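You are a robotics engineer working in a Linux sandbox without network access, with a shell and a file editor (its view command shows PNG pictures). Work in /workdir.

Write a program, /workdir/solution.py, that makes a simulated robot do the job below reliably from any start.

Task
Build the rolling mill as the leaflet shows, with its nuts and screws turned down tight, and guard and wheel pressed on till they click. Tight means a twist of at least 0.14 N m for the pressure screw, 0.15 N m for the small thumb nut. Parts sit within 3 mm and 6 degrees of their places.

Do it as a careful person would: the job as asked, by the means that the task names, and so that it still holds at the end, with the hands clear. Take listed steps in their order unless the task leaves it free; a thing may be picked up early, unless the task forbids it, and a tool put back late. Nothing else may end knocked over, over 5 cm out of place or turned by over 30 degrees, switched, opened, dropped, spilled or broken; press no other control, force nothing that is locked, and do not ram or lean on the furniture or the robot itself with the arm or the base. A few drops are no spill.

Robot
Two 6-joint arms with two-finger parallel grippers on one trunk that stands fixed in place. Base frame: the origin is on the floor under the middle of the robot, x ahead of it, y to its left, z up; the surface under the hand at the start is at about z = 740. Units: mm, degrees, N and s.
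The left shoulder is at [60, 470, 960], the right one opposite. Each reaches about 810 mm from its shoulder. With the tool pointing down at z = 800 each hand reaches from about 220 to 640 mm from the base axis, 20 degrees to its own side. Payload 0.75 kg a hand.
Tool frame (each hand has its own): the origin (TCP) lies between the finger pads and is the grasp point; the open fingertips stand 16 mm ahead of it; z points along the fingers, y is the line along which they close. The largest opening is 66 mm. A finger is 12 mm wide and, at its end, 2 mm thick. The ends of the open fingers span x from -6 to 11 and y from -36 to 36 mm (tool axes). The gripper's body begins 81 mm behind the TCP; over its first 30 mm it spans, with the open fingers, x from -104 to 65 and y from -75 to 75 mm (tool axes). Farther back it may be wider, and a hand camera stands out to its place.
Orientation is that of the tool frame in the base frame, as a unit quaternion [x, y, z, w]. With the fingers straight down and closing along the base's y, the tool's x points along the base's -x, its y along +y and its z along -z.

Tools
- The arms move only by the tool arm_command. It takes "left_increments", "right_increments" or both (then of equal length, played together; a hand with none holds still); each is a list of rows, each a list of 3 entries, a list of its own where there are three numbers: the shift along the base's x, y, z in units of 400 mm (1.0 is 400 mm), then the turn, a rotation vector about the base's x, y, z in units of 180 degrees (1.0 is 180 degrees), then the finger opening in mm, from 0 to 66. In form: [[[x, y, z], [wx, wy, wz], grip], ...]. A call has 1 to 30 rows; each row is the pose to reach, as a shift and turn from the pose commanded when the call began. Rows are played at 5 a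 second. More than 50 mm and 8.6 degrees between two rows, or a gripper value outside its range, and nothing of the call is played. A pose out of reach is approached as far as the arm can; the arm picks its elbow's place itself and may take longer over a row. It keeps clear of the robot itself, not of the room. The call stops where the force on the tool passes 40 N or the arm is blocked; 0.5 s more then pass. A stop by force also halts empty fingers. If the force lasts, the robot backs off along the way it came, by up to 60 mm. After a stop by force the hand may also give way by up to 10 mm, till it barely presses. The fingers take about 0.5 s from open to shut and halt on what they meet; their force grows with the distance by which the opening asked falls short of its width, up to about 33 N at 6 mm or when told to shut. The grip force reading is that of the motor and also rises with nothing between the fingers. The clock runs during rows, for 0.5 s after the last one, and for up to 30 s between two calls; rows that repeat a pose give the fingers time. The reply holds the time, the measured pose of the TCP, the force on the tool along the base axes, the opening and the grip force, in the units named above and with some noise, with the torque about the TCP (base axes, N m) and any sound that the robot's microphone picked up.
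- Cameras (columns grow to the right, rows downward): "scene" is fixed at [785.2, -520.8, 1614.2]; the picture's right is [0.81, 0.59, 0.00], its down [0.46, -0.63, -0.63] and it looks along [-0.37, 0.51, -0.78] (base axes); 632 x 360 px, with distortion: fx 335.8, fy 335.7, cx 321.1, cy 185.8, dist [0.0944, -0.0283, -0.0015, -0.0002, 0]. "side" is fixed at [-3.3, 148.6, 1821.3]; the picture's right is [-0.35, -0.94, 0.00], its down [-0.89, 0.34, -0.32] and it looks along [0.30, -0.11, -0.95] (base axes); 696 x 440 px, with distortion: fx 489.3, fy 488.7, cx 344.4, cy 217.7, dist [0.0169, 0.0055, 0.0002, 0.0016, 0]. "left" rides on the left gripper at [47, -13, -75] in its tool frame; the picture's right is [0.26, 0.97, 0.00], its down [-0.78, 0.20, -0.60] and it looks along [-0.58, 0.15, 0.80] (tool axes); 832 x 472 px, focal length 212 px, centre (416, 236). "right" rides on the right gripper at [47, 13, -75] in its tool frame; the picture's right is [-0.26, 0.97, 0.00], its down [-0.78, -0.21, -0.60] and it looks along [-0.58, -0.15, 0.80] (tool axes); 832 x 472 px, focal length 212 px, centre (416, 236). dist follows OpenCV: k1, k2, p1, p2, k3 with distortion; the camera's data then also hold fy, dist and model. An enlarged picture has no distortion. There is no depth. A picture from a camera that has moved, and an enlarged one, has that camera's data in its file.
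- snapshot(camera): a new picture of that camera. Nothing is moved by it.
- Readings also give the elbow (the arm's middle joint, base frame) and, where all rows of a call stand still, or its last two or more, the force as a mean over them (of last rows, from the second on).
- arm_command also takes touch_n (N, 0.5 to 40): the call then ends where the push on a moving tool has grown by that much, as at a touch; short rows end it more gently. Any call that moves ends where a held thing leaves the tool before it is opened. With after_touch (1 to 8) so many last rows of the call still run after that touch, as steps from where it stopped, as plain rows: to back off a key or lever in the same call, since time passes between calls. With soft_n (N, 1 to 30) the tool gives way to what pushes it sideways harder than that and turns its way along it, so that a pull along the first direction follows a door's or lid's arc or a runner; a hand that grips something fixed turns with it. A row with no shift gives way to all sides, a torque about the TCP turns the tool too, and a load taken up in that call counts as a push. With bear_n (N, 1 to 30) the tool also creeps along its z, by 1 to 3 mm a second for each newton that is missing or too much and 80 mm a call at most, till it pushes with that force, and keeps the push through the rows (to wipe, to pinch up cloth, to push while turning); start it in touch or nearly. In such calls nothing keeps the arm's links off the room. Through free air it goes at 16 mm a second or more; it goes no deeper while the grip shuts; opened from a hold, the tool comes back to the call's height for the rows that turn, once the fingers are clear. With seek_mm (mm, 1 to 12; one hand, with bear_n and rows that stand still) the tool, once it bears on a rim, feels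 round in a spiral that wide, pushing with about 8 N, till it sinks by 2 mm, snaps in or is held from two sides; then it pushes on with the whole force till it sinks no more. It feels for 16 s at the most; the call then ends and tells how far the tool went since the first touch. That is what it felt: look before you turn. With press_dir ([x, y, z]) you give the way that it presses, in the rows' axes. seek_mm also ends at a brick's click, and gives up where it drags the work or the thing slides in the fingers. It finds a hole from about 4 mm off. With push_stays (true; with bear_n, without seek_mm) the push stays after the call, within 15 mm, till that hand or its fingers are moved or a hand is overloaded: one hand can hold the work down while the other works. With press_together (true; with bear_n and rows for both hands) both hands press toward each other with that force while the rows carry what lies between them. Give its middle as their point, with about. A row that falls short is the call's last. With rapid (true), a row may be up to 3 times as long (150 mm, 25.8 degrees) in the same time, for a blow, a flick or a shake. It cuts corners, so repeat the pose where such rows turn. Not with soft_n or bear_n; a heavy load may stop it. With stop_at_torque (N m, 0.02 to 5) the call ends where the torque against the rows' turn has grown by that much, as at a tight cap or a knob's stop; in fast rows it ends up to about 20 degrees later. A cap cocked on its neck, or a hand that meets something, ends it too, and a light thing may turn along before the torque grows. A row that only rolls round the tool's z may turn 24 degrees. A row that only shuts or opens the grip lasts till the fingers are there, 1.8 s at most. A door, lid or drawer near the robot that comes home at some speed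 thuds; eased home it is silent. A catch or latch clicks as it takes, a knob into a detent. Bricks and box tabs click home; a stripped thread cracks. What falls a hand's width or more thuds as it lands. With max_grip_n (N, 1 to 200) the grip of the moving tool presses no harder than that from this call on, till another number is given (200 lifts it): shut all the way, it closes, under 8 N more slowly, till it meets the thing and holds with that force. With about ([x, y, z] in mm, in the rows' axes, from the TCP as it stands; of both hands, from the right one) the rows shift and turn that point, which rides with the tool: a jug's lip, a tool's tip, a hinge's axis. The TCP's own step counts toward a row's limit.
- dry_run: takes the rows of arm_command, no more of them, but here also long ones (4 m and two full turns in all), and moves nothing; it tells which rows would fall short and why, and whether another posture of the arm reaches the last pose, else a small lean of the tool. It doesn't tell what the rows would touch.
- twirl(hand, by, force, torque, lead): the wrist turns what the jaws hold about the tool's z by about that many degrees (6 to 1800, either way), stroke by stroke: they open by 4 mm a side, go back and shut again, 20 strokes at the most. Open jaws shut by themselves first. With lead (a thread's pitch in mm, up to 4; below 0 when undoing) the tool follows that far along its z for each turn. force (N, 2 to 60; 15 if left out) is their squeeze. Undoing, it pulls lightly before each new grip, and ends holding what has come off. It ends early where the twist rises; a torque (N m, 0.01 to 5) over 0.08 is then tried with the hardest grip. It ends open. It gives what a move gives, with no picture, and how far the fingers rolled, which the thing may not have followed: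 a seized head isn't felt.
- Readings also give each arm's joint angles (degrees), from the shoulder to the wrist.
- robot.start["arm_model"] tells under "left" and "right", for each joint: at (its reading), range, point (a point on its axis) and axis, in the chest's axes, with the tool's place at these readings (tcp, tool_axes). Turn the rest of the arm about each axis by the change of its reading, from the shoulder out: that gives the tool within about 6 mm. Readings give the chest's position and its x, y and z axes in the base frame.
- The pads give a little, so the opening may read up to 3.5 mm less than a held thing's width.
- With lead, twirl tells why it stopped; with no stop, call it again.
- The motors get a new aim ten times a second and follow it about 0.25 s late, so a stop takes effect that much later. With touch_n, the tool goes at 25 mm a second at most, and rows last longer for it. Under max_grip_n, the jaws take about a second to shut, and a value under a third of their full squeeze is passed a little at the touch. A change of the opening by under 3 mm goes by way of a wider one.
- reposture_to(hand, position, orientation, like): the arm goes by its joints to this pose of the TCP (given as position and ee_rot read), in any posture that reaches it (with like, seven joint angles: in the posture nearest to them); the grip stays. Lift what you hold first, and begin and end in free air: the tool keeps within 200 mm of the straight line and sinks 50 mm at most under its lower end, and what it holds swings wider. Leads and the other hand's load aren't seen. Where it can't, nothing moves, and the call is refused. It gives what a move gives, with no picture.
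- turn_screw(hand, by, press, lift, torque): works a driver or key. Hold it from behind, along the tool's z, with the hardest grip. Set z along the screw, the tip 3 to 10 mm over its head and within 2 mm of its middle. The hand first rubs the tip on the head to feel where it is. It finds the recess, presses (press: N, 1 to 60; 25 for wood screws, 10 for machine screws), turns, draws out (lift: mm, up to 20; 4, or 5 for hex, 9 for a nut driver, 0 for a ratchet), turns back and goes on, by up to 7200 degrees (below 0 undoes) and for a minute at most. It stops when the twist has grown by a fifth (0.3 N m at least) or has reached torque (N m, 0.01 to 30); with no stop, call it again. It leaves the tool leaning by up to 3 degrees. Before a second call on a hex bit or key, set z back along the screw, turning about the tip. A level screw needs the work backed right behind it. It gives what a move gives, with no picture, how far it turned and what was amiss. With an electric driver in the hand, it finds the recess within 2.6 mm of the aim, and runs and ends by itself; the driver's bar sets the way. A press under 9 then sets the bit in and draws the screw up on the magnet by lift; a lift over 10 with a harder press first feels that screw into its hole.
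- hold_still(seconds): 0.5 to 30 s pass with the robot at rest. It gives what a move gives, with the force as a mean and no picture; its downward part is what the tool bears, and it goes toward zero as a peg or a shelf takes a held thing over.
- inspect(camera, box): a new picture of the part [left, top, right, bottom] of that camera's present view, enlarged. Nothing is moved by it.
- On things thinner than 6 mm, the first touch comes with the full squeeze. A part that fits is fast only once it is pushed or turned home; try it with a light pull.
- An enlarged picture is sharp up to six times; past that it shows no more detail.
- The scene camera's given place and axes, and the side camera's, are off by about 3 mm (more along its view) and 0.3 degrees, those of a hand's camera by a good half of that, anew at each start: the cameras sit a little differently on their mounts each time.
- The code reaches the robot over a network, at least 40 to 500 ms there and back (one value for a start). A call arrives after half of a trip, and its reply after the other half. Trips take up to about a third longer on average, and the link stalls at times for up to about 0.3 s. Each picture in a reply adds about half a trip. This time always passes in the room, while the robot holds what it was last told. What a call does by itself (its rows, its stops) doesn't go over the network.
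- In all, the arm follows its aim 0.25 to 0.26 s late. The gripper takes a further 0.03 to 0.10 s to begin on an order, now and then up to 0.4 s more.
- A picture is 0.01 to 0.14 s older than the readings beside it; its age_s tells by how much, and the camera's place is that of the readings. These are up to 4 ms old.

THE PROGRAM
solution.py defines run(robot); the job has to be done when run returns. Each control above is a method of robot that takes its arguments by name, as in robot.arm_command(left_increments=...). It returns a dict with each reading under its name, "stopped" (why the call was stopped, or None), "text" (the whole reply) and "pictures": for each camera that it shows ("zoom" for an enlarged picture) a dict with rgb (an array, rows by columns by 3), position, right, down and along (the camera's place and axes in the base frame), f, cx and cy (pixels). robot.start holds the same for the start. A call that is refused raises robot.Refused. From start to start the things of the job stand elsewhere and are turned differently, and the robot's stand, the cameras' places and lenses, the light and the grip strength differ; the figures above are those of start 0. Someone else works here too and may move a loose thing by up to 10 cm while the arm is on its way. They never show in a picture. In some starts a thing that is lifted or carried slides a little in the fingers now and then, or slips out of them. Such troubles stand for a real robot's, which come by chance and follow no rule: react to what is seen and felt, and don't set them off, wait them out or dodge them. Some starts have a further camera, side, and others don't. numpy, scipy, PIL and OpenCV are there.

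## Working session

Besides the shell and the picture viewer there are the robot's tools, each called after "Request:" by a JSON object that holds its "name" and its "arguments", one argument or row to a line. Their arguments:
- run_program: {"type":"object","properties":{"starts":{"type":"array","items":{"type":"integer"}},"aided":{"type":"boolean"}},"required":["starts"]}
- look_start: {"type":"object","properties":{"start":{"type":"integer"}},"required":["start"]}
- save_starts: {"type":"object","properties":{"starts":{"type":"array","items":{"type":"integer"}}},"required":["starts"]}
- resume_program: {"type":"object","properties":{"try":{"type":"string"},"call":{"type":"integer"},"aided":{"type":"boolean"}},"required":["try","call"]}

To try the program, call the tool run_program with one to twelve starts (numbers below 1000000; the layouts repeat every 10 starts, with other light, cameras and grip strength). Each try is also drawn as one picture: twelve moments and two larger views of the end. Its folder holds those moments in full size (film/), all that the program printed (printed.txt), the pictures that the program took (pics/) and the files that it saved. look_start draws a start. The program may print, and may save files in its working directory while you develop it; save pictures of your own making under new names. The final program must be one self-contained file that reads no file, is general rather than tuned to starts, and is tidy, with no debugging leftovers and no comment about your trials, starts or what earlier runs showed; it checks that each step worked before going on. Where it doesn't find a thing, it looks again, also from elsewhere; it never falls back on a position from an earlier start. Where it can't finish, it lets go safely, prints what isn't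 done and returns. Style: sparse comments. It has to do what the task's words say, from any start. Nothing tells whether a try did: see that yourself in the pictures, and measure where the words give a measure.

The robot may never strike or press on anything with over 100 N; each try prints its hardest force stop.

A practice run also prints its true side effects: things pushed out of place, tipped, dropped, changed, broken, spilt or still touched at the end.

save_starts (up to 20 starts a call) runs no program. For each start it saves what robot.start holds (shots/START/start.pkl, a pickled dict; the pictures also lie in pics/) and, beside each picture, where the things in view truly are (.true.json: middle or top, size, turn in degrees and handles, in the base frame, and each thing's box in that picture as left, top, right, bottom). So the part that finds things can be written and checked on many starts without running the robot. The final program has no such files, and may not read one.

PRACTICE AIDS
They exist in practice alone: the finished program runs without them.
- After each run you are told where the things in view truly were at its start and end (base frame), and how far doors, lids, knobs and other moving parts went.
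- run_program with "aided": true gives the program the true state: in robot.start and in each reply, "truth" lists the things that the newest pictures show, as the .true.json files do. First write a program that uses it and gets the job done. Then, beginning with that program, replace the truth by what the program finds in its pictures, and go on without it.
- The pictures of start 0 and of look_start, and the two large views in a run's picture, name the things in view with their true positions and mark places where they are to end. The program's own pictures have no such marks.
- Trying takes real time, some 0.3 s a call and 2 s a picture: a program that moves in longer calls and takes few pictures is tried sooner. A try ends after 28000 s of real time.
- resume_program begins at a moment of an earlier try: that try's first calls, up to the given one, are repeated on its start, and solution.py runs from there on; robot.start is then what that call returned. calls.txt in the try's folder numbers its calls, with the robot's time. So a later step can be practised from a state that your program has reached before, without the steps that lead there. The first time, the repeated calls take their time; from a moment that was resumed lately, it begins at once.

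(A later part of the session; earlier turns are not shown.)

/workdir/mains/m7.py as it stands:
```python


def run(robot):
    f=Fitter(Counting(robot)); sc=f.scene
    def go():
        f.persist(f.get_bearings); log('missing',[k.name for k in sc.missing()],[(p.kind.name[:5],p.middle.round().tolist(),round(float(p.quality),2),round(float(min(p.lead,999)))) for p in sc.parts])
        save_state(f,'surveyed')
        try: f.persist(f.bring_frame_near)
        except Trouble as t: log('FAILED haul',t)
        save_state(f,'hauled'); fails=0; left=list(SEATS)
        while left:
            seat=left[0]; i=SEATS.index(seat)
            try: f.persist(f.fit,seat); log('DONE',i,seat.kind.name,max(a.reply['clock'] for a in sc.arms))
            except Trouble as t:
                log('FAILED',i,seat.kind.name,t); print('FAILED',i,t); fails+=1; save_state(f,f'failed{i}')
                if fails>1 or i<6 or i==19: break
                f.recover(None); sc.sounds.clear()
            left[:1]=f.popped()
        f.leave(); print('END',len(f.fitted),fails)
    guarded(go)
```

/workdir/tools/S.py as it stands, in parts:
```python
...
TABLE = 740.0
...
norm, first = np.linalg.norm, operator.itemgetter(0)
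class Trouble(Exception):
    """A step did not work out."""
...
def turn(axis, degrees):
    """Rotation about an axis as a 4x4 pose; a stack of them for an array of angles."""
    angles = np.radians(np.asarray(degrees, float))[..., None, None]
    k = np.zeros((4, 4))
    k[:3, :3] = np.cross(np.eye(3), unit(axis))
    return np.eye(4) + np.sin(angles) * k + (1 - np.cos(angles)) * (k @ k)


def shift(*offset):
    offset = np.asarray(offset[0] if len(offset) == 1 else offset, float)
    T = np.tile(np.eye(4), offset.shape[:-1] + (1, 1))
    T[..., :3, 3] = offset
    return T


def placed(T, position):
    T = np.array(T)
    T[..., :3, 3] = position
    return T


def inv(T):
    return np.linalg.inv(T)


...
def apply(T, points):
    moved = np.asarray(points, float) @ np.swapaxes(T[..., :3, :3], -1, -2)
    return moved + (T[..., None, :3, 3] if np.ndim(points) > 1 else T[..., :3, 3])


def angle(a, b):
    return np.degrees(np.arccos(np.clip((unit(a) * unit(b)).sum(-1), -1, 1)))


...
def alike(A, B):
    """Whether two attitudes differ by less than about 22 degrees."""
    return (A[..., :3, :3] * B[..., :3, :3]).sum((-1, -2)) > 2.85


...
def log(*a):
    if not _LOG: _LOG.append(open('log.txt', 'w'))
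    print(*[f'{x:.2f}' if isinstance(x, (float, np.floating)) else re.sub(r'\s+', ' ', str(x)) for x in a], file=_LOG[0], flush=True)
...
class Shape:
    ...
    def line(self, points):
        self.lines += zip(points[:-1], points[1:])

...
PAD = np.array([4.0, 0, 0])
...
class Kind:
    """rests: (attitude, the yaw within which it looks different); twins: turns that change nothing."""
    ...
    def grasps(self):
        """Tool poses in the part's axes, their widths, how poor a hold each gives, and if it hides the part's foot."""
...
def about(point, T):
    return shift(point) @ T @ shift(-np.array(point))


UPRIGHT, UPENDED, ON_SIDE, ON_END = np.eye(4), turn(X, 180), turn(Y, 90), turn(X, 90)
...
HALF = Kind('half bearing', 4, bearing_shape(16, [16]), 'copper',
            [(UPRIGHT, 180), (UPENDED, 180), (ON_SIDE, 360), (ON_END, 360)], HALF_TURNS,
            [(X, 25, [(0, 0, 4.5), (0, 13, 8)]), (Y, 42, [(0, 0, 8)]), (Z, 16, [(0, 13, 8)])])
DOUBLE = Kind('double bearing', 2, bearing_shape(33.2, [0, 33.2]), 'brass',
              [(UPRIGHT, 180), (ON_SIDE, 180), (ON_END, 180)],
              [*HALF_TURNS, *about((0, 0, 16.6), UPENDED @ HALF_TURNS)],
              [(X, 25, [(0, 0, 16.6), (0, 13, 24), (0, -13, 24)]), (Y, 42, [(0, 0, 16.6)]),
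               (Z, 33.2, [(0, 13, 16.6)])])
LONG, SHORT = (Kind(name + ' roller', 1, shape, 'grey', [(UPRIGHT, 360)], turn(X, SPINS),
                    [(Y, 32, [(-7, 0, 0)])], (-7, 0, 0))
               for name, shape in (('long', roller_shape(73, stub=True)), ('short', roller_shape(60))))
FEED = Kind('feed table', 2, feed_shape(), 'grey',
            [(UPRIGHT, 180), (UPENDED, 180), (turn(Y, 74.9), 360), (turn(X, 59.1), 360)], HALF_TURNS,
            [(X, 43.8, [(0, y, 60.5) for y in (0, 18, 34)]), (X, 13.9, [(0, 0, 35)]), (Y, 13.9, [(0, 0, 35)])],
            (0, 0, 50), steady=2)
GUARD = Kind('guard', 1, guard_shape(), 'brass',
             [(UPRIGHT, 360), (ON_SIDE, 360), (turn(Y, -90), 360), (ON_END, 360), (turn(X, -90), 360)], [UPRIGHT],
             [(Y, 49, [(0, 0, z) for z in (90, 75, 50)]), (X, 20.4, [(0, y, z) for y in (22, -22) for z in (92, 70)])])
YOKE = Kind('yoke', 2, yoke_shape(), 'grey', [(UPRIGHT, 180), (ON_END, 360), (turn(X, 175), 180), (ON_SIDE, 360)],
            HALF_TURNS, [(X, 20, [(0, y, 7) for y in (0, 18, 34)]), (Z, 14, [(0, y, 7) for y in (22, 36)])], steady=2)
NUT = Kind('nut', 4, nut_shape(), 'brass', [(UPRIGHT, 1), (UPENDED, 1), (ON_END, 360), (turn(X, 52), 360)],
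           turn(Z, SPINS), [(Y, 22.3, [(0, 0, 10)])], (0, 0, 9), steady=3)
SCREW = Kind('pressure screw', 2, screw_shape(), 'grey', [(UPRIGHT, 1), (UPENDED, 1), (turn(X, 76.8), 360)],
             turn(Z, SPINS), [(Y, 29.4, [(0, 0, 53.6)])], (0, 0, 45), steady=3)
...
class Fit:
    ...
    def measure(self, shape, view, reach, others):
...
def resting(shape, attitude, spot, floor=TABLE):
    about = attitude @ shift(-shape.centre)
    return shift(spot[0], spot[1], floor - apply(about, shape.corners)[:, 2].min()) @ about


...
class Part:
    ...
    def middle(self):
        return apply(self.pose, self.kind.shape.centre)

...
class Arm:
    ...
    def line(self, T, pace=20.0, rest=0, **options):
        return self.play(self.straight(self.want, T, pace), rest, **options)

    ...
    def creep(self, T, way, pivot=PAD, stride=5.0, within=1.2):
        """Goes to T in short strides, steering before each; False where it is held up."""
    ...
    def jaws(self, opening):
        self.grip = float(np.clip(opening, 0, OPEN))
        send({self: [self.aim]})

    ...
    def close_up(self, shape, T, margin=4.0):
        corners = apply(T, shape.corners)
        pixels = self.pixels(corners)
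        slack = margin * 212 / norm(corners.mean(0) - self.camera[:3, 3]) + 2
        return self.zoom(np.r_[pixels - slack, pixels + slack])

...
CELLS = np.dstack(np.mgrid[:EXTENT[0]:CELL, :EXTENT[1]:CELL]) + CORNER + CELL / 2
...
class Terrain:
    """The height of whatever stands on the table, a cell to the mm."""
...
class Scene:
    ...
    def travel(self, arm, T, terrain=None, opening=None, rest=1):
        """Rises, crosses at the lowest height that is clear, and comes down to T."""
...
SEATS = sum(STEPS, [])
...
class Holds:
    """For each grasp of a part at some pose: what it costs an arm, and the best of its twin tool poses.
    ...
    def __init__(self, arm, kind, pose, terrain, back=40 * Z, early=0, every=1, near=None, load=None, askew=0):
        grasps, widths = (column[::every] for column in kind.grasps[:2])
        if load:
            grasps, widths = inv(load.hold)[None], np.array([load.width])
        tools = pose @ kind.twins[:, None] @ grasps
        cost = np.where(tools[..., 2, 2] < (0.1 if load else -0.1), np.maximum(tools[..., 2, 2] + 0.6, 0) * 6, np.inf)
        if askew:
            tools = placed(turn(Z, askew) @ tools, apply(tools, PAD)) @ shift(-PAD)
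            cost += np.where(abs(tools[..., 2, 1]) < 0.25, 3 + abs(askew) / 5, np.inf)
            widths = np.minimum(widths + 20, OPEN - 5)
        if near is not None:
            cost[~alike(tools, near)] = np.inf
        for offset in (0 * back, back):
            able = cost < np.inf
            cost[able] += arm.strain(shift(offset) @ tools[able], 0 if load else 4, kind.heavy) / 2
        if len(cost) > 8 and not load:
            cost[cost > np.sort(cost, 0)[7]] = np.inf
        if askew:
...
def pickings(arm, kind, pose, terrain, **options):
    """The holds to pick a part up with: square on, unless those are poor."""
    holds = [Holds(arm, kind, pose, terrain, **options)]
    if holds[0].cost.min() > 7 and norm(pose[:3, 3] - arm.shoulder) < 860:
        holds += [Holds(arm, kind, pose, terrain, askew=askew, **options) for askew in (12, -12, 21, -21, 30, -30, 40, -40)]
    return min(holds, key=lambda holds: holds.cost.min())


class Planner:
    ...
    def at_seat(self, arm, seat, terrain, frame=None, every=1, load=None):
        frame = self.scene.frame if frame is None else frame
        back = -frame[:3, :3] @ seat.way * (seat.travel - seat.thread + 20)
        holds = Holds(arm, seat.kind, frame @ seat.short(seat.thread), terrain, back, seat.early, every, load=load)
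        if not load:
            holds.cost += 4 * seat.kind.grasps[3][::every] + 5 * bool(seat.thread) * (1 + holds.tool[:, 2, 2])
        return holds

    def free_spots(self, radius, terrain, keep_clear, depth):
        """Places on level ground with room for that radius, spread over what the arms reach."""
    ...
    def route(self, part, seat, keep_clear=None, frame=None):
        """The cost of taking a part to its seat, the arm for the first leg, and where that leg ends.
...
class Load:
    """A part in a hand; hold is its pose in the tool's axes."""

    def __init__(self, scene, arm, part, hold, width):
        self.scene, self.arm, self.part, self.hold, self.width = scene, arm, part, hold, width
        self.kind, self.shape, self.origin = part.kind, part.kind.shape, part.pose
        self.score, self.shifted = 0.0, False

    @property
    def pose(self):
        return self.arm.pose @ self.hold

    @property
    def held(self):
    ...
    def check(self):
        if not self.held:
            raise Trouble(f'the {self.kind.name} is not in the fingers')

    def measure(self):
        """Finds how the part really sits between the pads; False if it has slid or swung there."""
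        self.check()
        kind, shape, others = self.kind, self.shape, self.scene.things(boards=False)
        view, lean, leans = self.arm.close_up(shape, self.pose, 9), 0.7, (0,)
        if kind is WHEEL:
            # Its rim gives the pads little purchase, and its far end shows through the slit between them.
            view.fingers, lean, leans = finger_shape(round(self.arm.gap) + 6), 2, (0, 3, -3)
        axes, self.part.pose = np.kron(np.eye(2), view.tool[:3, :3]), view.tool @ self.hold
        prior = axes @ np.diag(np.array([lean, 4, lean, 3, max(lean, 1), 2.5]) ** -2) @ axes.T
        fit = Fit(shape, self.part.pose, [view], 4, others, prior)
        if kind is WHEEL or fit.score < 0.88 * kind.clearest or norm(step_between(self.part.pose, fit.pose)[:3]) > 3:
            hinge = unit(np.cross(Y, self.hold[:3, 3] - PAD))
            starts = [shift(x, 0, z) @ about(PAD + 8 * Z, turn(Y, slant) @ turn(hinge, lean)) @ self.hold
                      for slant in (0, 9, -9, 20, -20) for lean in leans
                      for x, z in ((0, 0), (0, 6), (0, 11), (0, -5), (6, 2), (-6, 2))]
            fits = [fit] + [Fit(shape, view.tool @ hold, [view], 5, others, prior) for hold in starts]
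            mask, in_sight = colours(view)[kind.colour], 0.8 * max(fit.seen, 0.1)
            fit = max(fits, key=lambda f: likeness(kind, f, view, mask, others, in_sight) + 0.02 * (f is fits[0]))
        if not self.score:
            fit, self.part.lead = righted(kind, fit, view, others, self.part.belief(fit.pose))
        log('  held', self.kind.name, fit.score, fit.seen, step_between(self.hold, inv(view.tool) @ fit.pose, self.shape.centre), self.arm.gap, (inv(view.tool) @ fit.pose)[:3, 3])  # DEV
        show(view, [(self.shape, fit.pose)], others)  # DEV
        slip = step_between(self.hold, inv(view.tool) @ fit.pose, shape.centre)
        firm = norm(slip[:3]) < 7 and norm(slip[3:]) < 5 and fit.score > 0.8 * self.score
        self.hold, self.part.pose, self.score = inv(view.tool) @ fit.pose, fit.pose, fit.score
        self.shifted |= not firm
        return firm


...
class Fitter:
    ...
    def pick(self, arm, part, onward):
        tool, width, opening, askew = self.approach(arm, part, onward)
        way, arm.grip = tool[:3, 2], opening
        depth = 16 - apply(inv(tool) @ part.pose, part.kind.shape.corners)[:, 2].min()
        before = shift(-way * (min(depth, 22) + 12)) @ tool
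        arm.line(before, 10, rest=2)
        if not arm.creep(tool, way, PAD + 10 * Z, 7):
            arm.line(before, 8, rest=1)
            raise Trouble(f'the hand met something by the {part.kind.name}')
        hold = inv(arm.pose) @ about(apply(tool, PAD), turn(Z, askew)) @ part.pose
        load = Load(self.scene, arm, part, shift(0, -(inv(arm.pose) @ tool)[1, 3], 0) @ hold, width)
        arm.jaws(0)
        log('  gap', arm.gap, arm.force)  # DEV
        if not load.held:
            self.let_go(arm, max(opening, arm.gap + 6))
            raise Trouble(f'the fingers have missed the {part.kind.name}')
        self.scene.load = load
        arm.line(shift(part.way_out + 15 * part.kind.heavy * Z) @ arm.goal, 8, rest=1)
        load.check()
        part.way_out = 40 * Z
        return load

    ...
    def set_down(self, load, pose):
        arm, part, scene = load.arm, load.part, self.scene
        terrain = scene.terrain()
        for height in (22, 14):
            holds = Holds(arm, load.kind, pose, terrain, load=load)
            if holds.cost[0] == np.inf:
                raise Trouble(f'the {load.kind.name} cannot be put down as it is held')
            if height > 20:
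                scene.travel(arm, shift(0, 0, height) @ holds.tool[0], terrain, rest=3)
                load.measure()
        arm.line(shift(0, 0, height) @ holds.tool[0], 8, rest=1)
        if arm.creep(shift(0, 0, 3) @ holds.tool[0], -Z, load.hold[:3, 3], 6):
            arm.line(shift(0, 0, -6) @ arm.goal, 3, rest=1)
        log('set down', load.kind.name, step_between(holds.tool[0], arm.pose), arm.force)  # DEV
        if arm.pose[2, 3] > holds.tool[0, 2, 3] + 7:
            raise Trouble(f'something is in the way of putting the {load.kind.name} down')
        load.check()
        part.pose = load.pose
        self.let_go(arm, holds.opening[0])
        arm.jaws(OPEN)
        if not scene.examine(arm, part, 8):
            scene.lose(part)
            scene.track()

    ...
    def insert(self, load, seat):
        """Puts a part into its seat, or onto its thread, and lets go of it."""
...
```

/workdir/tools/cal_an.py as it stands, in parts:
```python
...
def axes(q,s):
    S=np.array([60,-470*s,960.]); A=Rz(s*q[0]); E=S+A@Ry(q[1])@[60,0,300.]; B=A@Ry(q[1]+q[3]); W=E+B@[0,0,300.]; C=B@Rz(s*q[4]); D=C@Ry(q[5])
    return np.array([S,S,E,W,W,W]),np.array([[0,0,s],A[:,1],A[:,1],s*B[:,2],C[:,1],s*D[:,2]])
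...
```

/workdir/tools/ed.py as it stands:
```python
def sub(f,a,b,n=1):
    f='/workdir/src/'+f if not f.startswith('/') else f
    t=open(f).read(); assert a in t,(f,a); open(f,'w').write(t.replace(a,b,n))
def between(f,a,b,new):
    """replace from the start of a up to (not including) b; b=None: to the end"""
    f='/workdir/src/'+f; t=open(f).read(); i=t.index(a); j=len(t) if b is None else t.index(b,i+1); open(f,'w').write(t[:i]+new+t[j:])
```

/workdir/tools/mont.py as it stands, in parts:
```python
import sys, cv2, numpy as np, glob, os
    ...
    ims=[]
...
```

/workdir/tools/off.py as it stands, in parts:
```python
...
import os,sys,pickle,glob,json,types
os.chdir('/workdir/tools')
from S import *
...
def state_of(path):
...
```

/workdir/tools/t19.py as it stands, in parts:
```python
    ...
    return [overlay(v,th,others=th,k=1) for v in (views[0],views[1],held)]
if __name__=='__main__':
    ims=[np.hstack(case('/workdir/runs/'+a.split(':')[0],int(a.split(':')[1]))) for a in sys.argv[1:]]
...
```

View /workdir/pics/m.png

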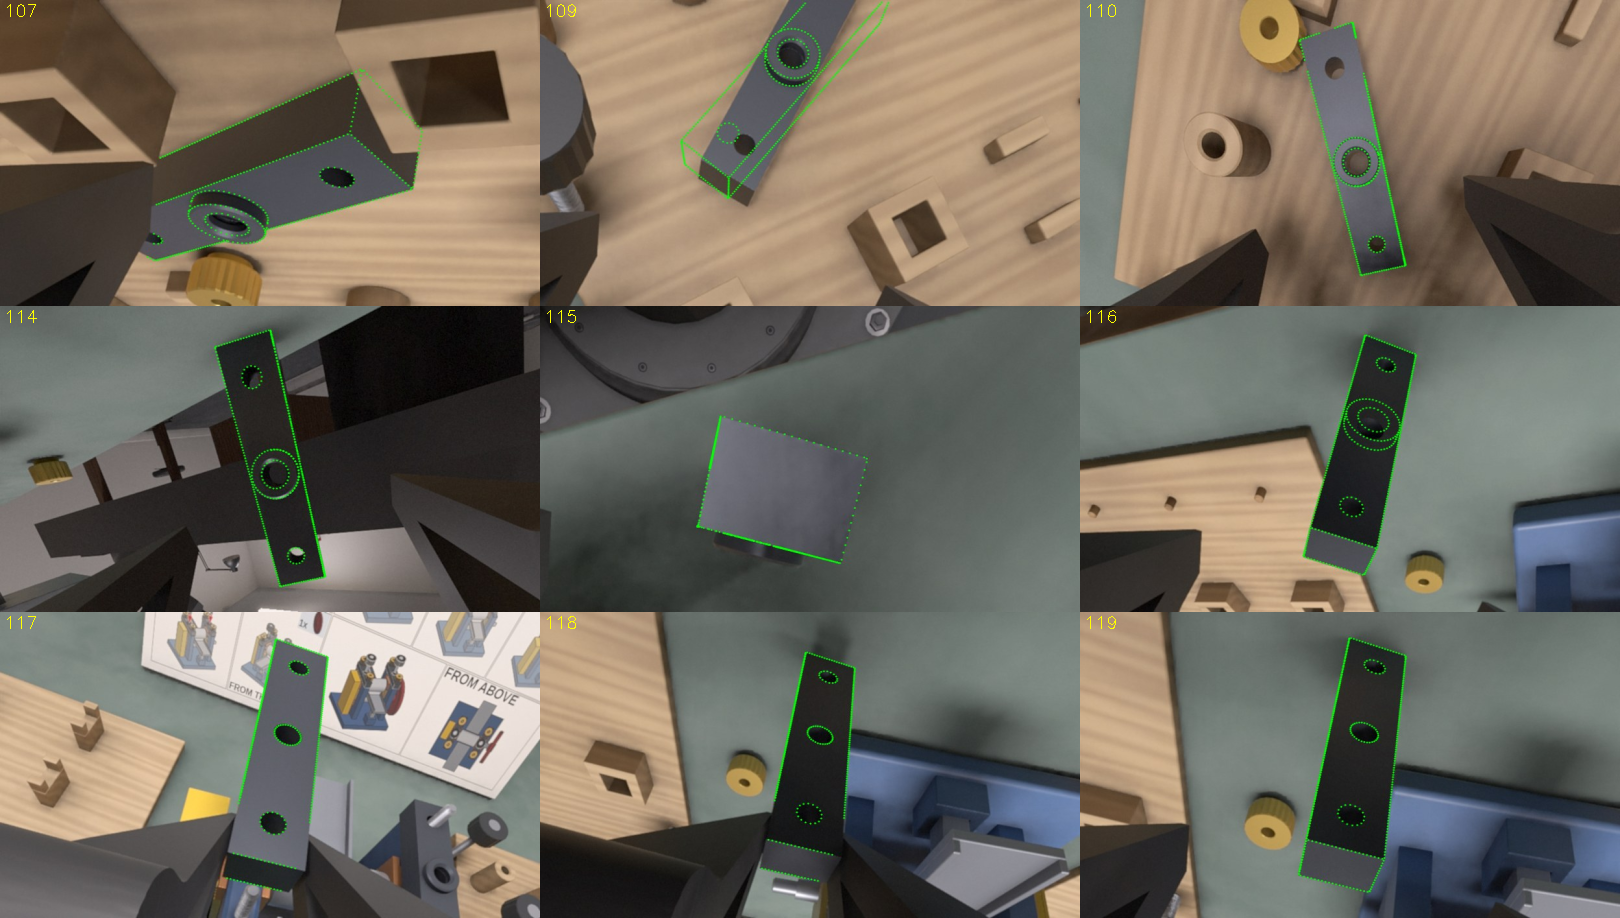

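```bash
cd /workdir && cat > /tmp/e.py <<'E'
import sys; sys.path.insert(0,'/workdir/tools')
from ed import *
sub('50_plan.py','''            tools = placed(turn(Z, askew) @ tools, apply(tools, PAD)) @ shift(-PAD)
            cost += np.where(abs(tools[..., 2, 1]) < 0.25, 3 + abs(askew) / 5, np.inf)
''','''            pads = apply(tools, PAD)
            tools = placed(turn(Z, askew) @ tools, pads) @ shift(-PAD)
            lever = norm((pads - apply(pose, kind.balance))[..., :2], axis=-1)
            cost += np.where(abs(tools[..., 2, 1]) < 0.25, 3 + abs(askew) * (0.2 + lever / 150), np.inf)
''')
between('60_work.py','''        hold = inv(arm.pose) @ about(apply(tool, PAD)''','''        log('  gap', arm.gap, arm.force)  # DEV
        if not load.held:''','''        to_tool = shift(0, -(inv(arm.pose) @ tool)[1, 3], 0) @ inv(arm.pose)
        arm.jaws(0)
        # A part gripped askew may jam a little short of square.
        jam = np.clip(arm.gap - width, 0, 6 * bool(askew))
        hold = to_tool @ about(apply(tool, PAD), turn(Z, askew - 3 * jam * np.sign(askew))) @ part.pose
        load = Load(self.scene, arm, part, hold, width + max(jam - 2, 0), 0.7 + 1.5 * jam)
''')
sub('60_work.py','''    """A part in a hand; hold is its pose in the tool's axes."""

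    def __init__(self, scene, arm, part, hold, width):
        self.scene, self.arm, self.part, self.hold, self.width = scene, arm, part, hold, width
''','''    """A part in a hand; hold is its pose in the tool's axes, lean how far it is likely to be off square with the pads."""

    def __init__(self, scene, arm, part, hold, width, lean):
        self.scene, self.arm, self.part, self.hold, self.width, self.lean = scene, arm, part, hold, width, lean
''')
sub('60_work.py','self.arm.close_up(shape, self.pose, 9), 0.7, (0,)','self.arm.close_up(shape, self.pose, 9), self.lean, (0,)')
between('60_work.py','''        for height in (22, 14):
            holds = Holds(arm, load.kind, pose, terrain, load=load)''','''        if arm.creep(shift(0, 0, 3) @ holds.tool[0]''','''        for attempt in range(3):
            holds = Holds(arm, load.kind, pose, terrain, load=load)
            if holds.cost[0] == np.inf:
                raise Trouble(f'the {load.kind.name} cannot be put down as it is held')
            if attempt and alike(holds.tool[0], arm.goal):
                break
            scene.travel(arm, shift(0, 0, 22) @ holds.tool[0], terrain, rest=3)
            load.measure()
        if not arm.line(shift(0, 0, 14) @ holds.tool[0], 8, rest=1):
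            raise Trouble(f'the hand met something while putting the {load.kind.name} down')
''')
sub('14_kinds.py','(turn(Y, 74.9), 360), (turn(X, 59.1), 360)]','(turn(X, 59.1), 360), (turn(Y, 74.9), 360)]')
sub('14_kinds.py','(0, 0, 50), steady=2)','(0, 0, 50), steady=3)')
E
python3 /tmp/e.py; python3 build.py mains/m7.py && python3 tools/lint.py; cd tools; cat > t34.py <<'E'
from off import *
import S,time
f=state_of('/workdir/runs/042_start59/hauled.pkl'); sc=f.scene
p=max((p for p in sc.parts if p.kind is FEED),key=lambda p:p.middle[0])
seat=SEATS[9]
def chain(p):
    out=[]
    for _ in range(5):
        t=time.time(); cost,arm,end=f.planner.route(p,seat)
        if cost==np.inf: out.append('inf'); break
        out.append(f"{cost:.1f}{arm.name[0]}({time.time()-t:.0f}s)"+('seat' if end is seat else str(np.round(end[:3,2],1))))
        if end is seat: break
        p.pose=end
    return out
print(chain(p))
for st in (3,):
  FEED.steady=st
  for spot in ((400,-100),(560,-380),(700,-60),(776,-203)):
    for name,rest in (('rail',turn(Y,74.9)),('upend',UPENDED)):
        for yaw in (20,140,260):
            p.pose=resting(FEED.shape,turn(Z,yaw)@rest,spot); print(st,spot,name,yaw,chain(p),flush=True)
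E
python3 t34.py
```

```text
2701 lines
attribute? holds items 2647
['29.7r(2s)[0. 0. 1.]', '1.8l(0s)seat']
3 (400, -100) rail 20 ['inf']
3 (400, -100) rail 140 ['inf']
3 (400, -100) rail 260 ['inf']
3 (400, -100) upend 20 ['inf']
3 (400, -100) upend 140 ['inf']
3 (400, -100) upend 260 ['inf']
3 (560, -380) rail 20 ['inf']
3 (560, -380) rail 140 ['inf']
3 (560, -380) rail 260 ['inf']
3 (560, -380) upend 20 ['inf']
3 (560, -380) upend 140 ['inf']
3 (560, -380) upend 260 ['inf']
3 (700, -60) rail 20 ['inf']
3 (700, -60) rail 140 ['inf']
3 (700, -60) rail 260 ['inf']
3 (700, -60) upend 20 ['inf']
3 (700, -60) upend 140 ['inf']
3 (700, -60) upend 260 ['inf']
3 (776, -203) rail 20 ['inf']
3 (776, -203) rail 140 ['inf']
3 (776, -203) rail 260 ['inf']
3 (776, -203) upend 20 ['inf']
3 (776, -203) upend 140 ['inf']
3 (776, -203) upend 260 ['inf']
```

```bash
cd /workdir/tools; cat > t35.py <<'E'
from off import *
import S,time
f=state_of('/workdir/runs/042_start59/hauled.pkl'); sc=f.scene
terrain=Terrain(np.full(CELLS.shape[:2],TABLE,'f4'),[])
arm=sc.arms[1]
for kind in (FEED,GUARD,YOKE,SCREW,NUT,HALF,DOUBLE):
    C=[]
    for rest,_ in kind.rests:
        C.append(np.min([Holds(arm,kind,resting(kind.shape,turn(Z,yaw)@rest,spot),terrain).cost for yaw in range(0,360,30) for spot in ((450,-400),(560,-450))],0))
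    C=np.array(C); poor=kind.grasps[2]
    print(kind.name,len(poor)); print(np.round((C[:,None]+C[None]+poor).min(2),1))
    if kind is FEED:
        for i in range(4):
            ok=C[i]<np.inf; d=kind.grasps[0][ok][:,:3,2]; y=kind.grasps[0][ok][:,:3,1]
            print(i,sorted({(float(w),'XYZ'[abs(b).argmax()],int(round(angle(a,-Z)))) for w,a,b in zip(kind.grasps[1][ok],d,y)}))
E
python3 t35.py
```

```text
feed table 1332
[[1.  inf 1.1 inf]
 [inf 1.4 8.3 2.6]
 [1.1 8.3 0.9 inf]
 [inf 2.6 inf 1.2]]
0 [(43.8, 'X', 0), (43.8, 'X', 10), (43.8, 'X', 20), (43.8, 'X', 30), (43.8, 'X', 40), (43.8, 'X', 50), (43.8, 'X', 60), (43.8, 'X', 70), (43.8, 'X', 80)]
1 [(13.9, 'X', 110), (13.9, 'X', 120), (13.9, 'X', 130), (13.9, 'X', 140), (13.9, 'X', 150), (13.9, 'X', 160), (13.9, 'X', 170), (13.9, 'X', 180), (13.9, 'Y', 110), (13.9, 'Y', 120), (13.9, 'Y', 130), (13.9, 'Y', 140), (13.9, 'Y', 150), (13.9, 'Y', 160), (13.9, 'Y', 170), (13.9, 'Y', 180), (43.8, 'X', 130), (43.8, 'X', 140), (43.8, 'X', 150), (43.8, 'X', 160), (43.8, 'X', 170), (43.8, 'X', 180)]
2 [(13.9, 'X', 80), (13.9, 'X', 90), (13.9, 'X', 100), (13.9, 'X', 110), (13.9, 'X', 120), (43.8, 'X', 0), (43.8, 'X', 10), (43.8, 'X', 20), (43.8, 'X', 30), (43.8, 'X', 40), (43.8, 'X', 50), (43.8, 'X', 60), (43.8, 'X', 70), (43.8, 'X', 80), (43.8, 'X', 90), (43.8, 'X', 100), (43.8, 'X', 110), (43.8, 'X', 120), (43.8, 'X', 130), (43.8, 'X', 140)]
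3 [(13.9, 'Y', 70), (13.9, 'Y', 80), (13.9, 'Y', 90), (13.9, 'Y', 100), (13.9, 'Y', 110), (13.9, 'Y', 120), (13.9, 'Y', 130)]
guard 2140
[[0.7 1.3 1.3 3.5 3.5]
 [1.3 0.5 inf inf inf]
 [1.3 inf 0.5 inf inf]
 [3.5 inf inf 2.8 inf]
 [3.5 inf inf inf 2.8]]
yoke 1538
[[0.7 1.5 inf inf]
 [1.5 0.5 1.1 2.1]
 [inf 1.1 0.6 inf]
 [inf 2.1 inf 1.2]]
pressure screw 360
[[1.  inf 1.4]
 [inf 1.4 inf]
 [1.4 inf 1.1]]
nut 360
[[1.1 inf 1.9 1.2]
 [inf 1.7 inf inf]
 [1.9 inf 1.  1. ]
 [1.2 inf 1.  1. ]]
half bearing 1104
[[0.7 inf 3.7 1.6]
 [inf 0.7 3.7 1.5]
 [3.7 3.7 0.7 1.6]
 [1.6 1.5 1.6 0.6]]
double bearing 1560
[[0.4 2.5 1.5]
 [2.5 0.7 1.7]
 [1.5 1.7 0.6]]
```

```bash
cd /workdir; for d in runs/036* runs/038* runs/039* runs/04*; do echo "$(basename $d) picks $(grep -c '^pick' $d/log.txt) | $(grep -n 'not in the fingers\|thud' $d/log.txt | sed 's/TROUBLE the //; s/ is not in the fingers//; s/SOUND//; s/heard: //' | cut -c1-40 | tr '\n' ';')"; done
```

```text
036_start30 picks 24 | 
036_start31 picks 36 | 241:half bearing;1416:nut;
036_start33 picks 10 | 407:long roller;
036_start39 picks 38 | 1614: 3005.20 thud;
038_start42 picks 21 | 
038_start44 picks 34 | 
038_start45 picks 24 | 
038_start46 picks 4 | 
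039_start43 picks 29 | 1405: 2290.30 thud;
039_start47 picks 27 | 
039_start48 picks 30 | 
039_start52 picks 31 | 838:double bearing;1505:nut;
040_start41 picks 25 | 
040_start49 picks 8 | 
040_start50 picks 26 | 
040_start53 picks 30 | 
041_start54 picks 27 | 1388:wheel;
041_start55 picks 24 | 
041_start56 picks 24 | 
041_start57 picks 26 | 
042_start51 picks 27 | 
042_start58 picks 29 | 
042_start59 picks 29 | 
042_start60 picks 23 | 
```

```bash
cd /workdir/tools; cat > t36.py <<'E'
from off import *
import S,time
f=state_of('/workdir/runs/042_start59/hauled.pkl'); sc=f.scene
sc.parts=[p for p in sc.parts if p.kind not in (HALF,DOUBLE,LONG,SHORT)]
p=max((p for p in sc.parts if p.kind is FEED),key=lambda p:p.middle[0]); kind=FEED; seat=SEATS[9]
p.pose=resting(FEED.shape,turn(Z,20)@UPENDED,(400,-100))
terrain=sc.terrain([p])
for r in kind.rests:
    print(apply(resting(kind.shape,r[0],(0,0),0),kind.shape.corners)[:,2].round(1).tolist()[:16], [len(f.planner.stops(kind,terrain,None,d,[r])) for d in (1,4)])
for every in (7,1):
    start=np.array([pickings(a,kind,p.pose,terrain,every=every).cost for a in sc.arms]); end=np.array([f.planner.at_seat(a,seat,terrain,None,every).cost for a in sc.arms])
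    stops=f.planner.stops(kind,terrain,None,1,[kind.rests[2]])
    halts=np.array([[Holds(a,kind,T,terrain,every=every).cost for a in sc.arms] for T in stops])
    print(every,start.min(),end.min(),(halts+start).min(),(halts+end).min())
    print([(int(round(angle(g[:3,2],-Z))),float(w)) for g,w,c in zip(kind.grasps[0][::every],kind.grasps[1][::every],start.min(0)) if c<np.inf and abs(g[0,1])>.9 and angle(g[:3,2],-Z)<145][:30])
E
python3 t36.py
```

```text
[0.0, 0.0, 0.0, 0.0, 55.3, 55.3, 55.3, 55.3, 55.3, 55.3, 55.3, 55.3, 60.0, 60.0, 60.0, 60.0] [32, 131]
[65.8, 65.8, 65.8, 65.8, 10.5, 10.5, 10.5, 10.5, 10.5, 10.5, 10.5, 10.5, 5.8, 5.8, 5.8, 5.8] [42, 164]
[-0.0, -0.0, 11.9, 11.9, 28.4, 28.4, 40.3, 40.3, 0.0, 0.0, 68.7, 68.7, 2.5, 2.5, 71.1, 71.1] [84, 336]
[13.4, 0.0, 0.0, 13.4, 27.9, 14.4, 14.4, 27.9, 42.3, 0.0, 0.0, 42.3, 43.5, 1.2, 1.2, 43.5] [84, 336]
7 1.5042581104954151 0.39042111228687054 inf 0.710966905688994
[]
1 1.5042581104953954 0.39042111228687054 inf 0.710966905688994
[]
```

```bash
cd /workdir/tools; cat > t37.py <<'E'
from off import *
import S,time
def setup(run,kind):
    f=state_of(f'/workdir/runs/{run}/hauled.pkl'); sc=f.scene
    i=[s.kind for s in SEATS].index(kind)
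    for seat in SEATS[:i]:
        part=next(p for p in sc.parts if p.kind is seat.kind and p.seat is None); part.seat=seat.pose; f.fitted[seat]=part
    return f,sc,next(p for p in sc.parts if p.kind is kind),SEATS[i]
def chain(f,p,seat):
    out=[]
    for _ in range(6):
        t=time.time(); cost,arm,end=f.planner.route(p,seat)
        if cost==np.inf: out.append(f'inf({time.time()-t:.0f}s)'); break
        out.append(f"{cost:.1f}{arm.name[0]}({time.time()-t:.0f}s)"+('seat' if end is seat else f'{angle(end[:3,2],Z):.0f}'))
        if end is seat: break
        p.pose=p.kind.settled(end) if hasattr(p.kind,'settled') else end
    return out
if __name__=='__main__':
  for run in ('042_start59','041_start55'):
    for name in sys.argv[1:]:
        kind,rest=eval(name); f,sc,p,seat=setup(run,kind); terrain=sc.terrain([p])
        spots=f.planner.free_spots(45,terrain,None,2)[::3]
        for k,spot in enumerate(spots):
            p.pose=resting(kind.shape,turn(Z,70*k)@rest,spot,spot[2]); print(run,name,spot[:2],*chain(f,p,seat),flush=True)
E
python3 t37.py NUT,UPENDED SCREW,UPENDED
```

```text
042_start59 NUT,UPENDED [546.  18.] 24.6r(3s)90 4.3r(0s)seat
042_start59 NUT,UPENDED [594.  66.] inf(1s)
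042_start59 NUT,UPENDED [ 498. -498.] 19.9r(2s)90 4.3r(0s)seat
042_start59 NUT,UPENDED [642.  18.] inf(0s)
042_start59 NUT,UPENDED [474. 366.] 24.8l(2s)90 4.3r(0s)seat
042_start59 SCREW,UPENDED [546.  18.] 29.7r(9s)180 19.0l(2s)77 3.2l(0s)seat
042_start59 SCREW,UPENDED [594.  66.] inf(1s)
042_start59 SCREW,UPENDED [ 498. -390.] 27.6r(2s)180 19.0l(2s)77 3.2l(0s)seat
042_start59 SCREW,UPENDED [ 438. -354.] 27.6r(2s)180 19.0l(2s)77 3.2l(0s)seat
042_start59 SCREW,UPENDED [474. 366.] 28.8l(2s)180 19.0l(2s)77 3.2l(0s)seat
041_start55 NUT,UPENDED [342. 198.] inf(8s)
041_start55 NUT,UPENDED [486.  90.] inf(8s)
041_start55 NUT,UPENDED [ 498. -498.] inf(8s)
041_start55 NUT,UPENDED [558. -30.] inf(8s)
041_start55 NUT,UPENDED [486. 462.] inf(8s)
041_start55 SCREW,UPENDED [342. 198.] inf(9s)
041_start55 SCREW,UPENDED [486.  90.] inf(9s)
041_start55 SCREW,UPENDED [ 498. -498.] inf(8s)
041_start55 SCREW,UPENDED [546. -78.] inf(9s)
041_start55 SCREW,UPENDED [486. 462.] inf(8s)
```

```bash
cd /workdir/tools; cat > t38.py <<'E'
from off import *
import S,time
f=state_of('/workdir/runs/042_start59/hauled.pkl'); sc=f.scene
terrain=Terrain(np.full(CELLS.shape[:2],TABLE,'f4'),[])
arm=sc.arms[1]
def table(kind,rests):
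    ang=np.round(angle(kind.grasps[0][:,:3,2],-Z)).astype(int)
    for name,rest in rests:
        c=np.min([Holds(arm,kind,resting(kind.shape,turn(Z,yaw)@rest,spot),terrain).cost for yaw in range(0,360,30) for spot in ((450,-400),(560,-450),(640,-450),(500,-100))],0)+kind.grasps[2]
        print(kind.name,name,{int(a):round(float(c[ang==a].min()),1) for a in np.unique(ang) if c[ang==a].min()<np.inf})
if __name__=='__main__':
  for extra in (0,1):
    nut=Kind('nut',4,NUT.shape,'brass',NUT.rests,NUT.twins,[(Y,22.3,[(0,0,10)]+extra*[(0,0,6.5)])],(0,0,9),3)
    table(nut,[('up',UPRIGHT),('upended',UPENDED),('side',ON_END),('tip105',turn(X,105))])
    screw=Kind('screw',2,SCREW.shape,'grey',SCREW.rests,SCREW.twins,[(Y,29.4,[(0,0,53.6)]+extra*[(0,0,49)])]+extra*[(Y,7.5,[(0,0,36)])],(0,0,45),3)
    table(screw,[('upended',UPENDED),('lying',turn(X,76.8)),('tip110',turn(X,110))])
  table(FEED,[('upended',UPENDED),('edge',turn(X,59.1)),('tip95',turn(X,95))])
E
python3 t38.py
```

```text
nut up {0: 1.3, 10: 1.1, 20: 1.1, 30: 1.1, 40: 1.2, 50: 1.8}
nut upended {140: 7.7, 150: 3.2, 160: 3.0, 170: 1.7, 180: 3.1}
nut side {40: 1.9, 50: 1.1, 60: 1.1, 70: 1.3, 80: 1.1, 90: 1.0, 100: 1.1, 110: 1.3, 120: 1.1, 130: 1.1, 140: 1.9}
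nut tip105 {50: 2.1, 60: 1.6, 70: 1.3, 80: 1.1, 90: 1.0, 100: 1.1, 110: 1.1, 120: 1.0, 130: 1.0, 140: 1.2, 150: 1.7, 160: 2.1}
screw upended {130: 3.6, 140: 2.8, 150: 1.4, 160: 1.4, 170: 1.8, 180: 1.9}
screw lying {20: 2.3, 30: 1.7, 40: 1.1, 50: 1.1, 60: 1.1, 70: 1.1, 80: 1.2, 90: 1.2, 100: 1.2, 110: 1.1, 120: 1.6, 130: 1.8}
screw tip110 {50: 4.6, 60: 1.8, 70: 1.1, 80: 1.2, 90: 1.2, 100: 1.2, 110: 1.1, 120: 1.1, 130: 1.1, 140: 1.1, 150: 1.1, 160: 1.6, 170: 4.6}
nut up {0: 1.3, 10: 1.1, 20: 1.1, 30: 1.1, 40: 1.2, 50: 1.8}
nut upended {130: 5.8, 140: 4.8, 150: 3.0, 160: 2.9, 170: 1.7, 180: 1.8}
nut side {30: 6.4, 40: 1.9, 50: 1.1, 60: 1.1, 70: 1.3, 80: 1.1, 90: 1.0, 100: 1.1, 110: 1.2, 120: 1.1, 130: 1.1, 140: 1.9}
nut tip105 {50: 2.1, 60: 1.6, 70: 1.3, 80: 1.1, 90: 1.0, 100: 1.1, 110: 1.1, 120: 1.0, 130: 1.0, 140: 1.2, 150: 1.7, 160: 2.1}
screw upended {120: 3.1, 130: 2.1, 140: 1.4, 150: 1.4, 160: 1.4, 170: 1.8, 180: 1.5}
screw lying {20: 2.3, 30: 1.6, 40: 1.1, 50: 1.1, 60: 1.1, 70: 1.1, 80: 1.2, 90: 1.2, 100: 1.2, 110: 1.1, 120: 1.6, 130: 1.8}
screw tip110 {50: 4.6, 60: 1.8, 70: 1.1, 80: 1.2, 90: 1.2, 100: 1.2, 110: 1.1, 120: 1.1, 130: 1.1, 140: 1.1, 150: 1.1, 160: 1.6, 170: 3.4}
feed table upended {110: 6.4, 120: 2.6, 130: 1.6, 140: 1.4, 150: 1.7, 160: 1.7, 170: 1.5, 180: 2.2}
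feed table edge {0: 2.5, 10: 1.2, 20: 1.1, 30: 1.0, 40: 1.0, 50: 1.1, 60: 1.3, 70: 1.7, 80: 1.4, 90: 0.9, 100: 1.1, 110: 1.8, 120: 2.7, 130: 4.2, 140: 6.0}
feed table tip95 {20: 4.8, 30: 3.0, 40: 1.8, 50: 1.2, 60: 1.3, 70: 1.7, 80: 1.4, 90: 0.9, 100: 1.1, 110: 1.2, 120: 1.1, 130: 1.0, 140: 1.0, 150: 1.7, 160: 3.1, 170: 4.7}
```

```bash
cd /workdir && ls && wc -l src/*.py && cat src/14_kinds.py
```

```text
build.py
mains
old
pics
runs
shots
solution.py
src
start0
tools
   102 src/00_head.py
   102 src/10_shape.py
   180 src/12_models.py
    92 src/14_kinds.py
   264 src/20_vision.py
   166 src/25_finding.py
   337 src/30_arm.py
    63 src/35_terrain.py
   161 src/40_scene.py
   264 src/42_survey.py
   193 src/50_plan.py
   116 src/55_haul.py
   570 src/60_work.py
    16 src/90_run.py
    57 src/dev.py
  2683 total


# ---------------------------------------------------------------- kinds of parts

class Kind:
    """rests: (attitude, the yaw within which it looks different); twins: turns that change nothing."""

    def __init__(self, name, count, shape, colour, rests, twins, pinches, balance=None, steady=4):
        self.name, self.count, self.shape, self.colour = name, count, shape, colour
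        self.rests, self.steady, self.twins, self.pinches = rests, steady, np.array(twins), pinches
        self.balance = shape.centre if balance is None else np.array(balance)
        self.heavy = 'roller' in name
        self.clearest = 0.65 if self.heavy or name == 'wheel' else 0.85

    def attitudes(self, leaning=False):
        if leaning:
            leans = [turn(axis, 24) for axis in (X, Y, -X, -Y)]
            return np.concatenate([turn(Z, np.arange(0, 360, 15)) @ lean @ rest
                                   for rest, yaw in self.rests for lean in leans[:max(yaw // 90, 1)]])
        return np.concatenate([turn(Z, np.arange(0, yaw, 12)) @ rest for rest, yaw in self.rests])

    def grasps(self):
        """Tool poses in the part's axes, their widths, how poor a hold each gives, and if it hides the part's foot."""
        pad, found = grid(5.5, (0, 0), (-9, 15.5), 1.8), []
        for axis, width, centres in self.pinches:
            across = np.roll(axis, 1)
            start = np.eye(4)
            start[:3, :3] = np.c_[np.cross(axis, across), axis, across]
            skin = [pad + (0, side * (width / 2 - 0.7), 0) for side in SIGNS]
            for centre, slant in itertools.product(centres, range(0, 360, 10)):
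                poses = shift(centre) @ turn(axis, slant) @ start @ shift(np.outer(np.arange(-62, 4, 2.0), Z))
                touch = np.logical_and(*(self.shape.distance(apply(poses, side)) < 0 for side in skin))
                for k in touch.any(1).argmax() + np.array([2, 3, 4, 6, 9]):
                    if k >= len(poses) or touch[k].sum() < 10:
                        continue
                    lever = norm(np.cross(apply(poses[k], pad[touch[k]].mean(0)) - self.balance, axis))
                    shallow = max(pad[touch[k], 2].min() - 7, 0)
                    cost = 30 / touch[k].sum() + lever * self.shape.radius / 1200 + (shallow / 3) ** 2
                    found += [(tool, width, cost, self.hides_foot(tool)) for tool in poses[k] @ HALF_TURNS @ shift(-PAD)
                              if self.shape.distance(apply(tool, hand_points(width + 3))).min() > 0.3]
        return [np.array(column) for column in zip(*found)]

    def same_pose(self, A, B, mm=4):
        return (alike(A @ self.twins, B) & (norm(apply(A, self.shape.centre) - apply(B, self.shape.centre)) < mm)).any()

    def hides_foot(self, tool):
        if self not in TALL:
            return False
        foot = self.shape.points[self.shape.points[:, 2] < 1]
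        return np.any([self.shape.hides(foot, eye) for eye in apply(tool, EYES)], 0).mean() > 0.85


def about(point, T):
    return shift(point) @ T @ shift(-np.array(point))


UPRIGHT, UPENDED, ON_SIDE, ON_END = np.eye(4), turn(X, 180), turn(Y, 90), turn(X, 90)
HALF_TURNS = turn(Z, [0, 180])
SPINS = np.arange(0, 360, 15)

HALF = Kind('half bearing', 4, bearing_shape(16, [16]), 'copper',
            [(UPRIGHT, 180), (UPENDED, 180), (ON_SIDE, 360), (ON_END, 360)], HALF_TURNS,
            [(X, 25, [(0, 0, 4.5), (0, 13, 8)]), (Y, 42, [(0, 0, 8)]), (Z, 16, [(0, 13, 8)])])
DOUBLE = Kind('double bearing', 2, bearing_shape(33.2, [0, 33.2]), 'brass',
              [(UPRIGHT, 180), (ON_SIDE, 180), (ON_END, 180)],
              [*HALF_TURNS, *about((0, 0, 16.6), UPENDED @ HALF_TURNS)],
              [(X, 25, [(0, 0, 16.6), (0, 13, 24), (0, -13, 24)]), (Y, 42, [(0, 0, 16.6)]),
               (Z, 33.2, [(0, 13, 16.6)])])
LONG, SHORT = (Kind(name + ' roller', 1, shape, 'grey', [(UPRIGHT, 360)], turn(X, SPINS),
                    [(Y, 32, [(-7, 0, 0)])], (-7, 0, 0))
               for name, shape in (('long', roller_shape(73, stub=True)), ('short', roller_shape(60))))
FEED = Kind('feed table', 2, feed_shape(), 'grey',
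            [(UPRIGHT, 180), (UPENDED, 180), (turn(X, 59.1), 360), (turn(Y, 74.9), 360)], HALF_TURNS,
            [(X, 43.8, [(0, y, 60.5) for y in (0, 18, 34)]), (X, 13.9, [(0, 0, 35)]), (Y, 13.9, [(0, 0, 35)])],
            (0, 0, 50), steady=3)
GUARD = Kind('guard', 1, guard_shape(), 'brass',
             [(UPRIGHT, 360), (ON_SIDE, 360), (turn(Y, -90), 360), (ON_END, 360), (turn(X, -90), 360)], [UPRIGHT],
             [(Y, 49, [(0, 0, z) for z in (90, 75, 50)]), (X, 20.4, [(0, y, z) for y in (22, -22) for z in (92, 70)])])
YOKE = Kind('yoke', 2, yoke_shape(), 'grey', [(UPRIGHT, 180), (ON_END, 360), (turn(X, 175), 180), (ON_SIDE, 360)],
            HALF_TURNS, [(X, 20, [(0, y, 7) for y in (0, 18, 34)]), (Z, 14, [(0, y, 7) for y in (22, 36)])], steady=2)
NUT = Kind('nut', 4, nut_shape(), 'brass', [(UPRIGHT, 1), (UPENDED, 1), (ON_END, 360), (turn(X, 52), 360)],
           turn(Z, SPINS), [(Y, 22.3, [(0, 0, 10)])], (0, 0, 9), steady=3)
SCREW = Kind('pressure screw', 2, screw_shape(), 'grey', [(UPRIGHT, 1), (UPENDED, 1), (turn(X, 76.8), 360)],
             turn(Z, SPINS), [(Y, 29.4, [(0, 0, 53.6)])], (0, 0, 45), steady=3)
WHEEL = Kind('wheel', 1, wheel_shape(), 'red', [(UPRIGHT, 360), (ON_SIDE, 1), (turn(Y, -90), 1)],
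             turn(X, SPINS), [(X, 12.2, [(0, 0, 30)])], (0, 0, 0), steady=0)
TALL, SNAPPING = (FEED, GUARD, SCREW), (GUARD, WHEEL)
# Turns after which a part looks nearly, but not quite, the same, and which of its axes they reverse.
LOOKALIKES = {HALF: (about((0, 0, 8), UPENDED), 2), YOKE: (about((0, 0, 7), UPENDED), 2),
              NUT: (about((0, 0, 10), UPENDED), 2), GUARD: (HALF_TURNS[1], 0), WHEEL: (HALF_TURNS[1], 0)}
KINDS = LONG, SHORT, FEED, GUARD, WHEEL, YOKE, SCREW, DOUBLE, HALF, NUT
```

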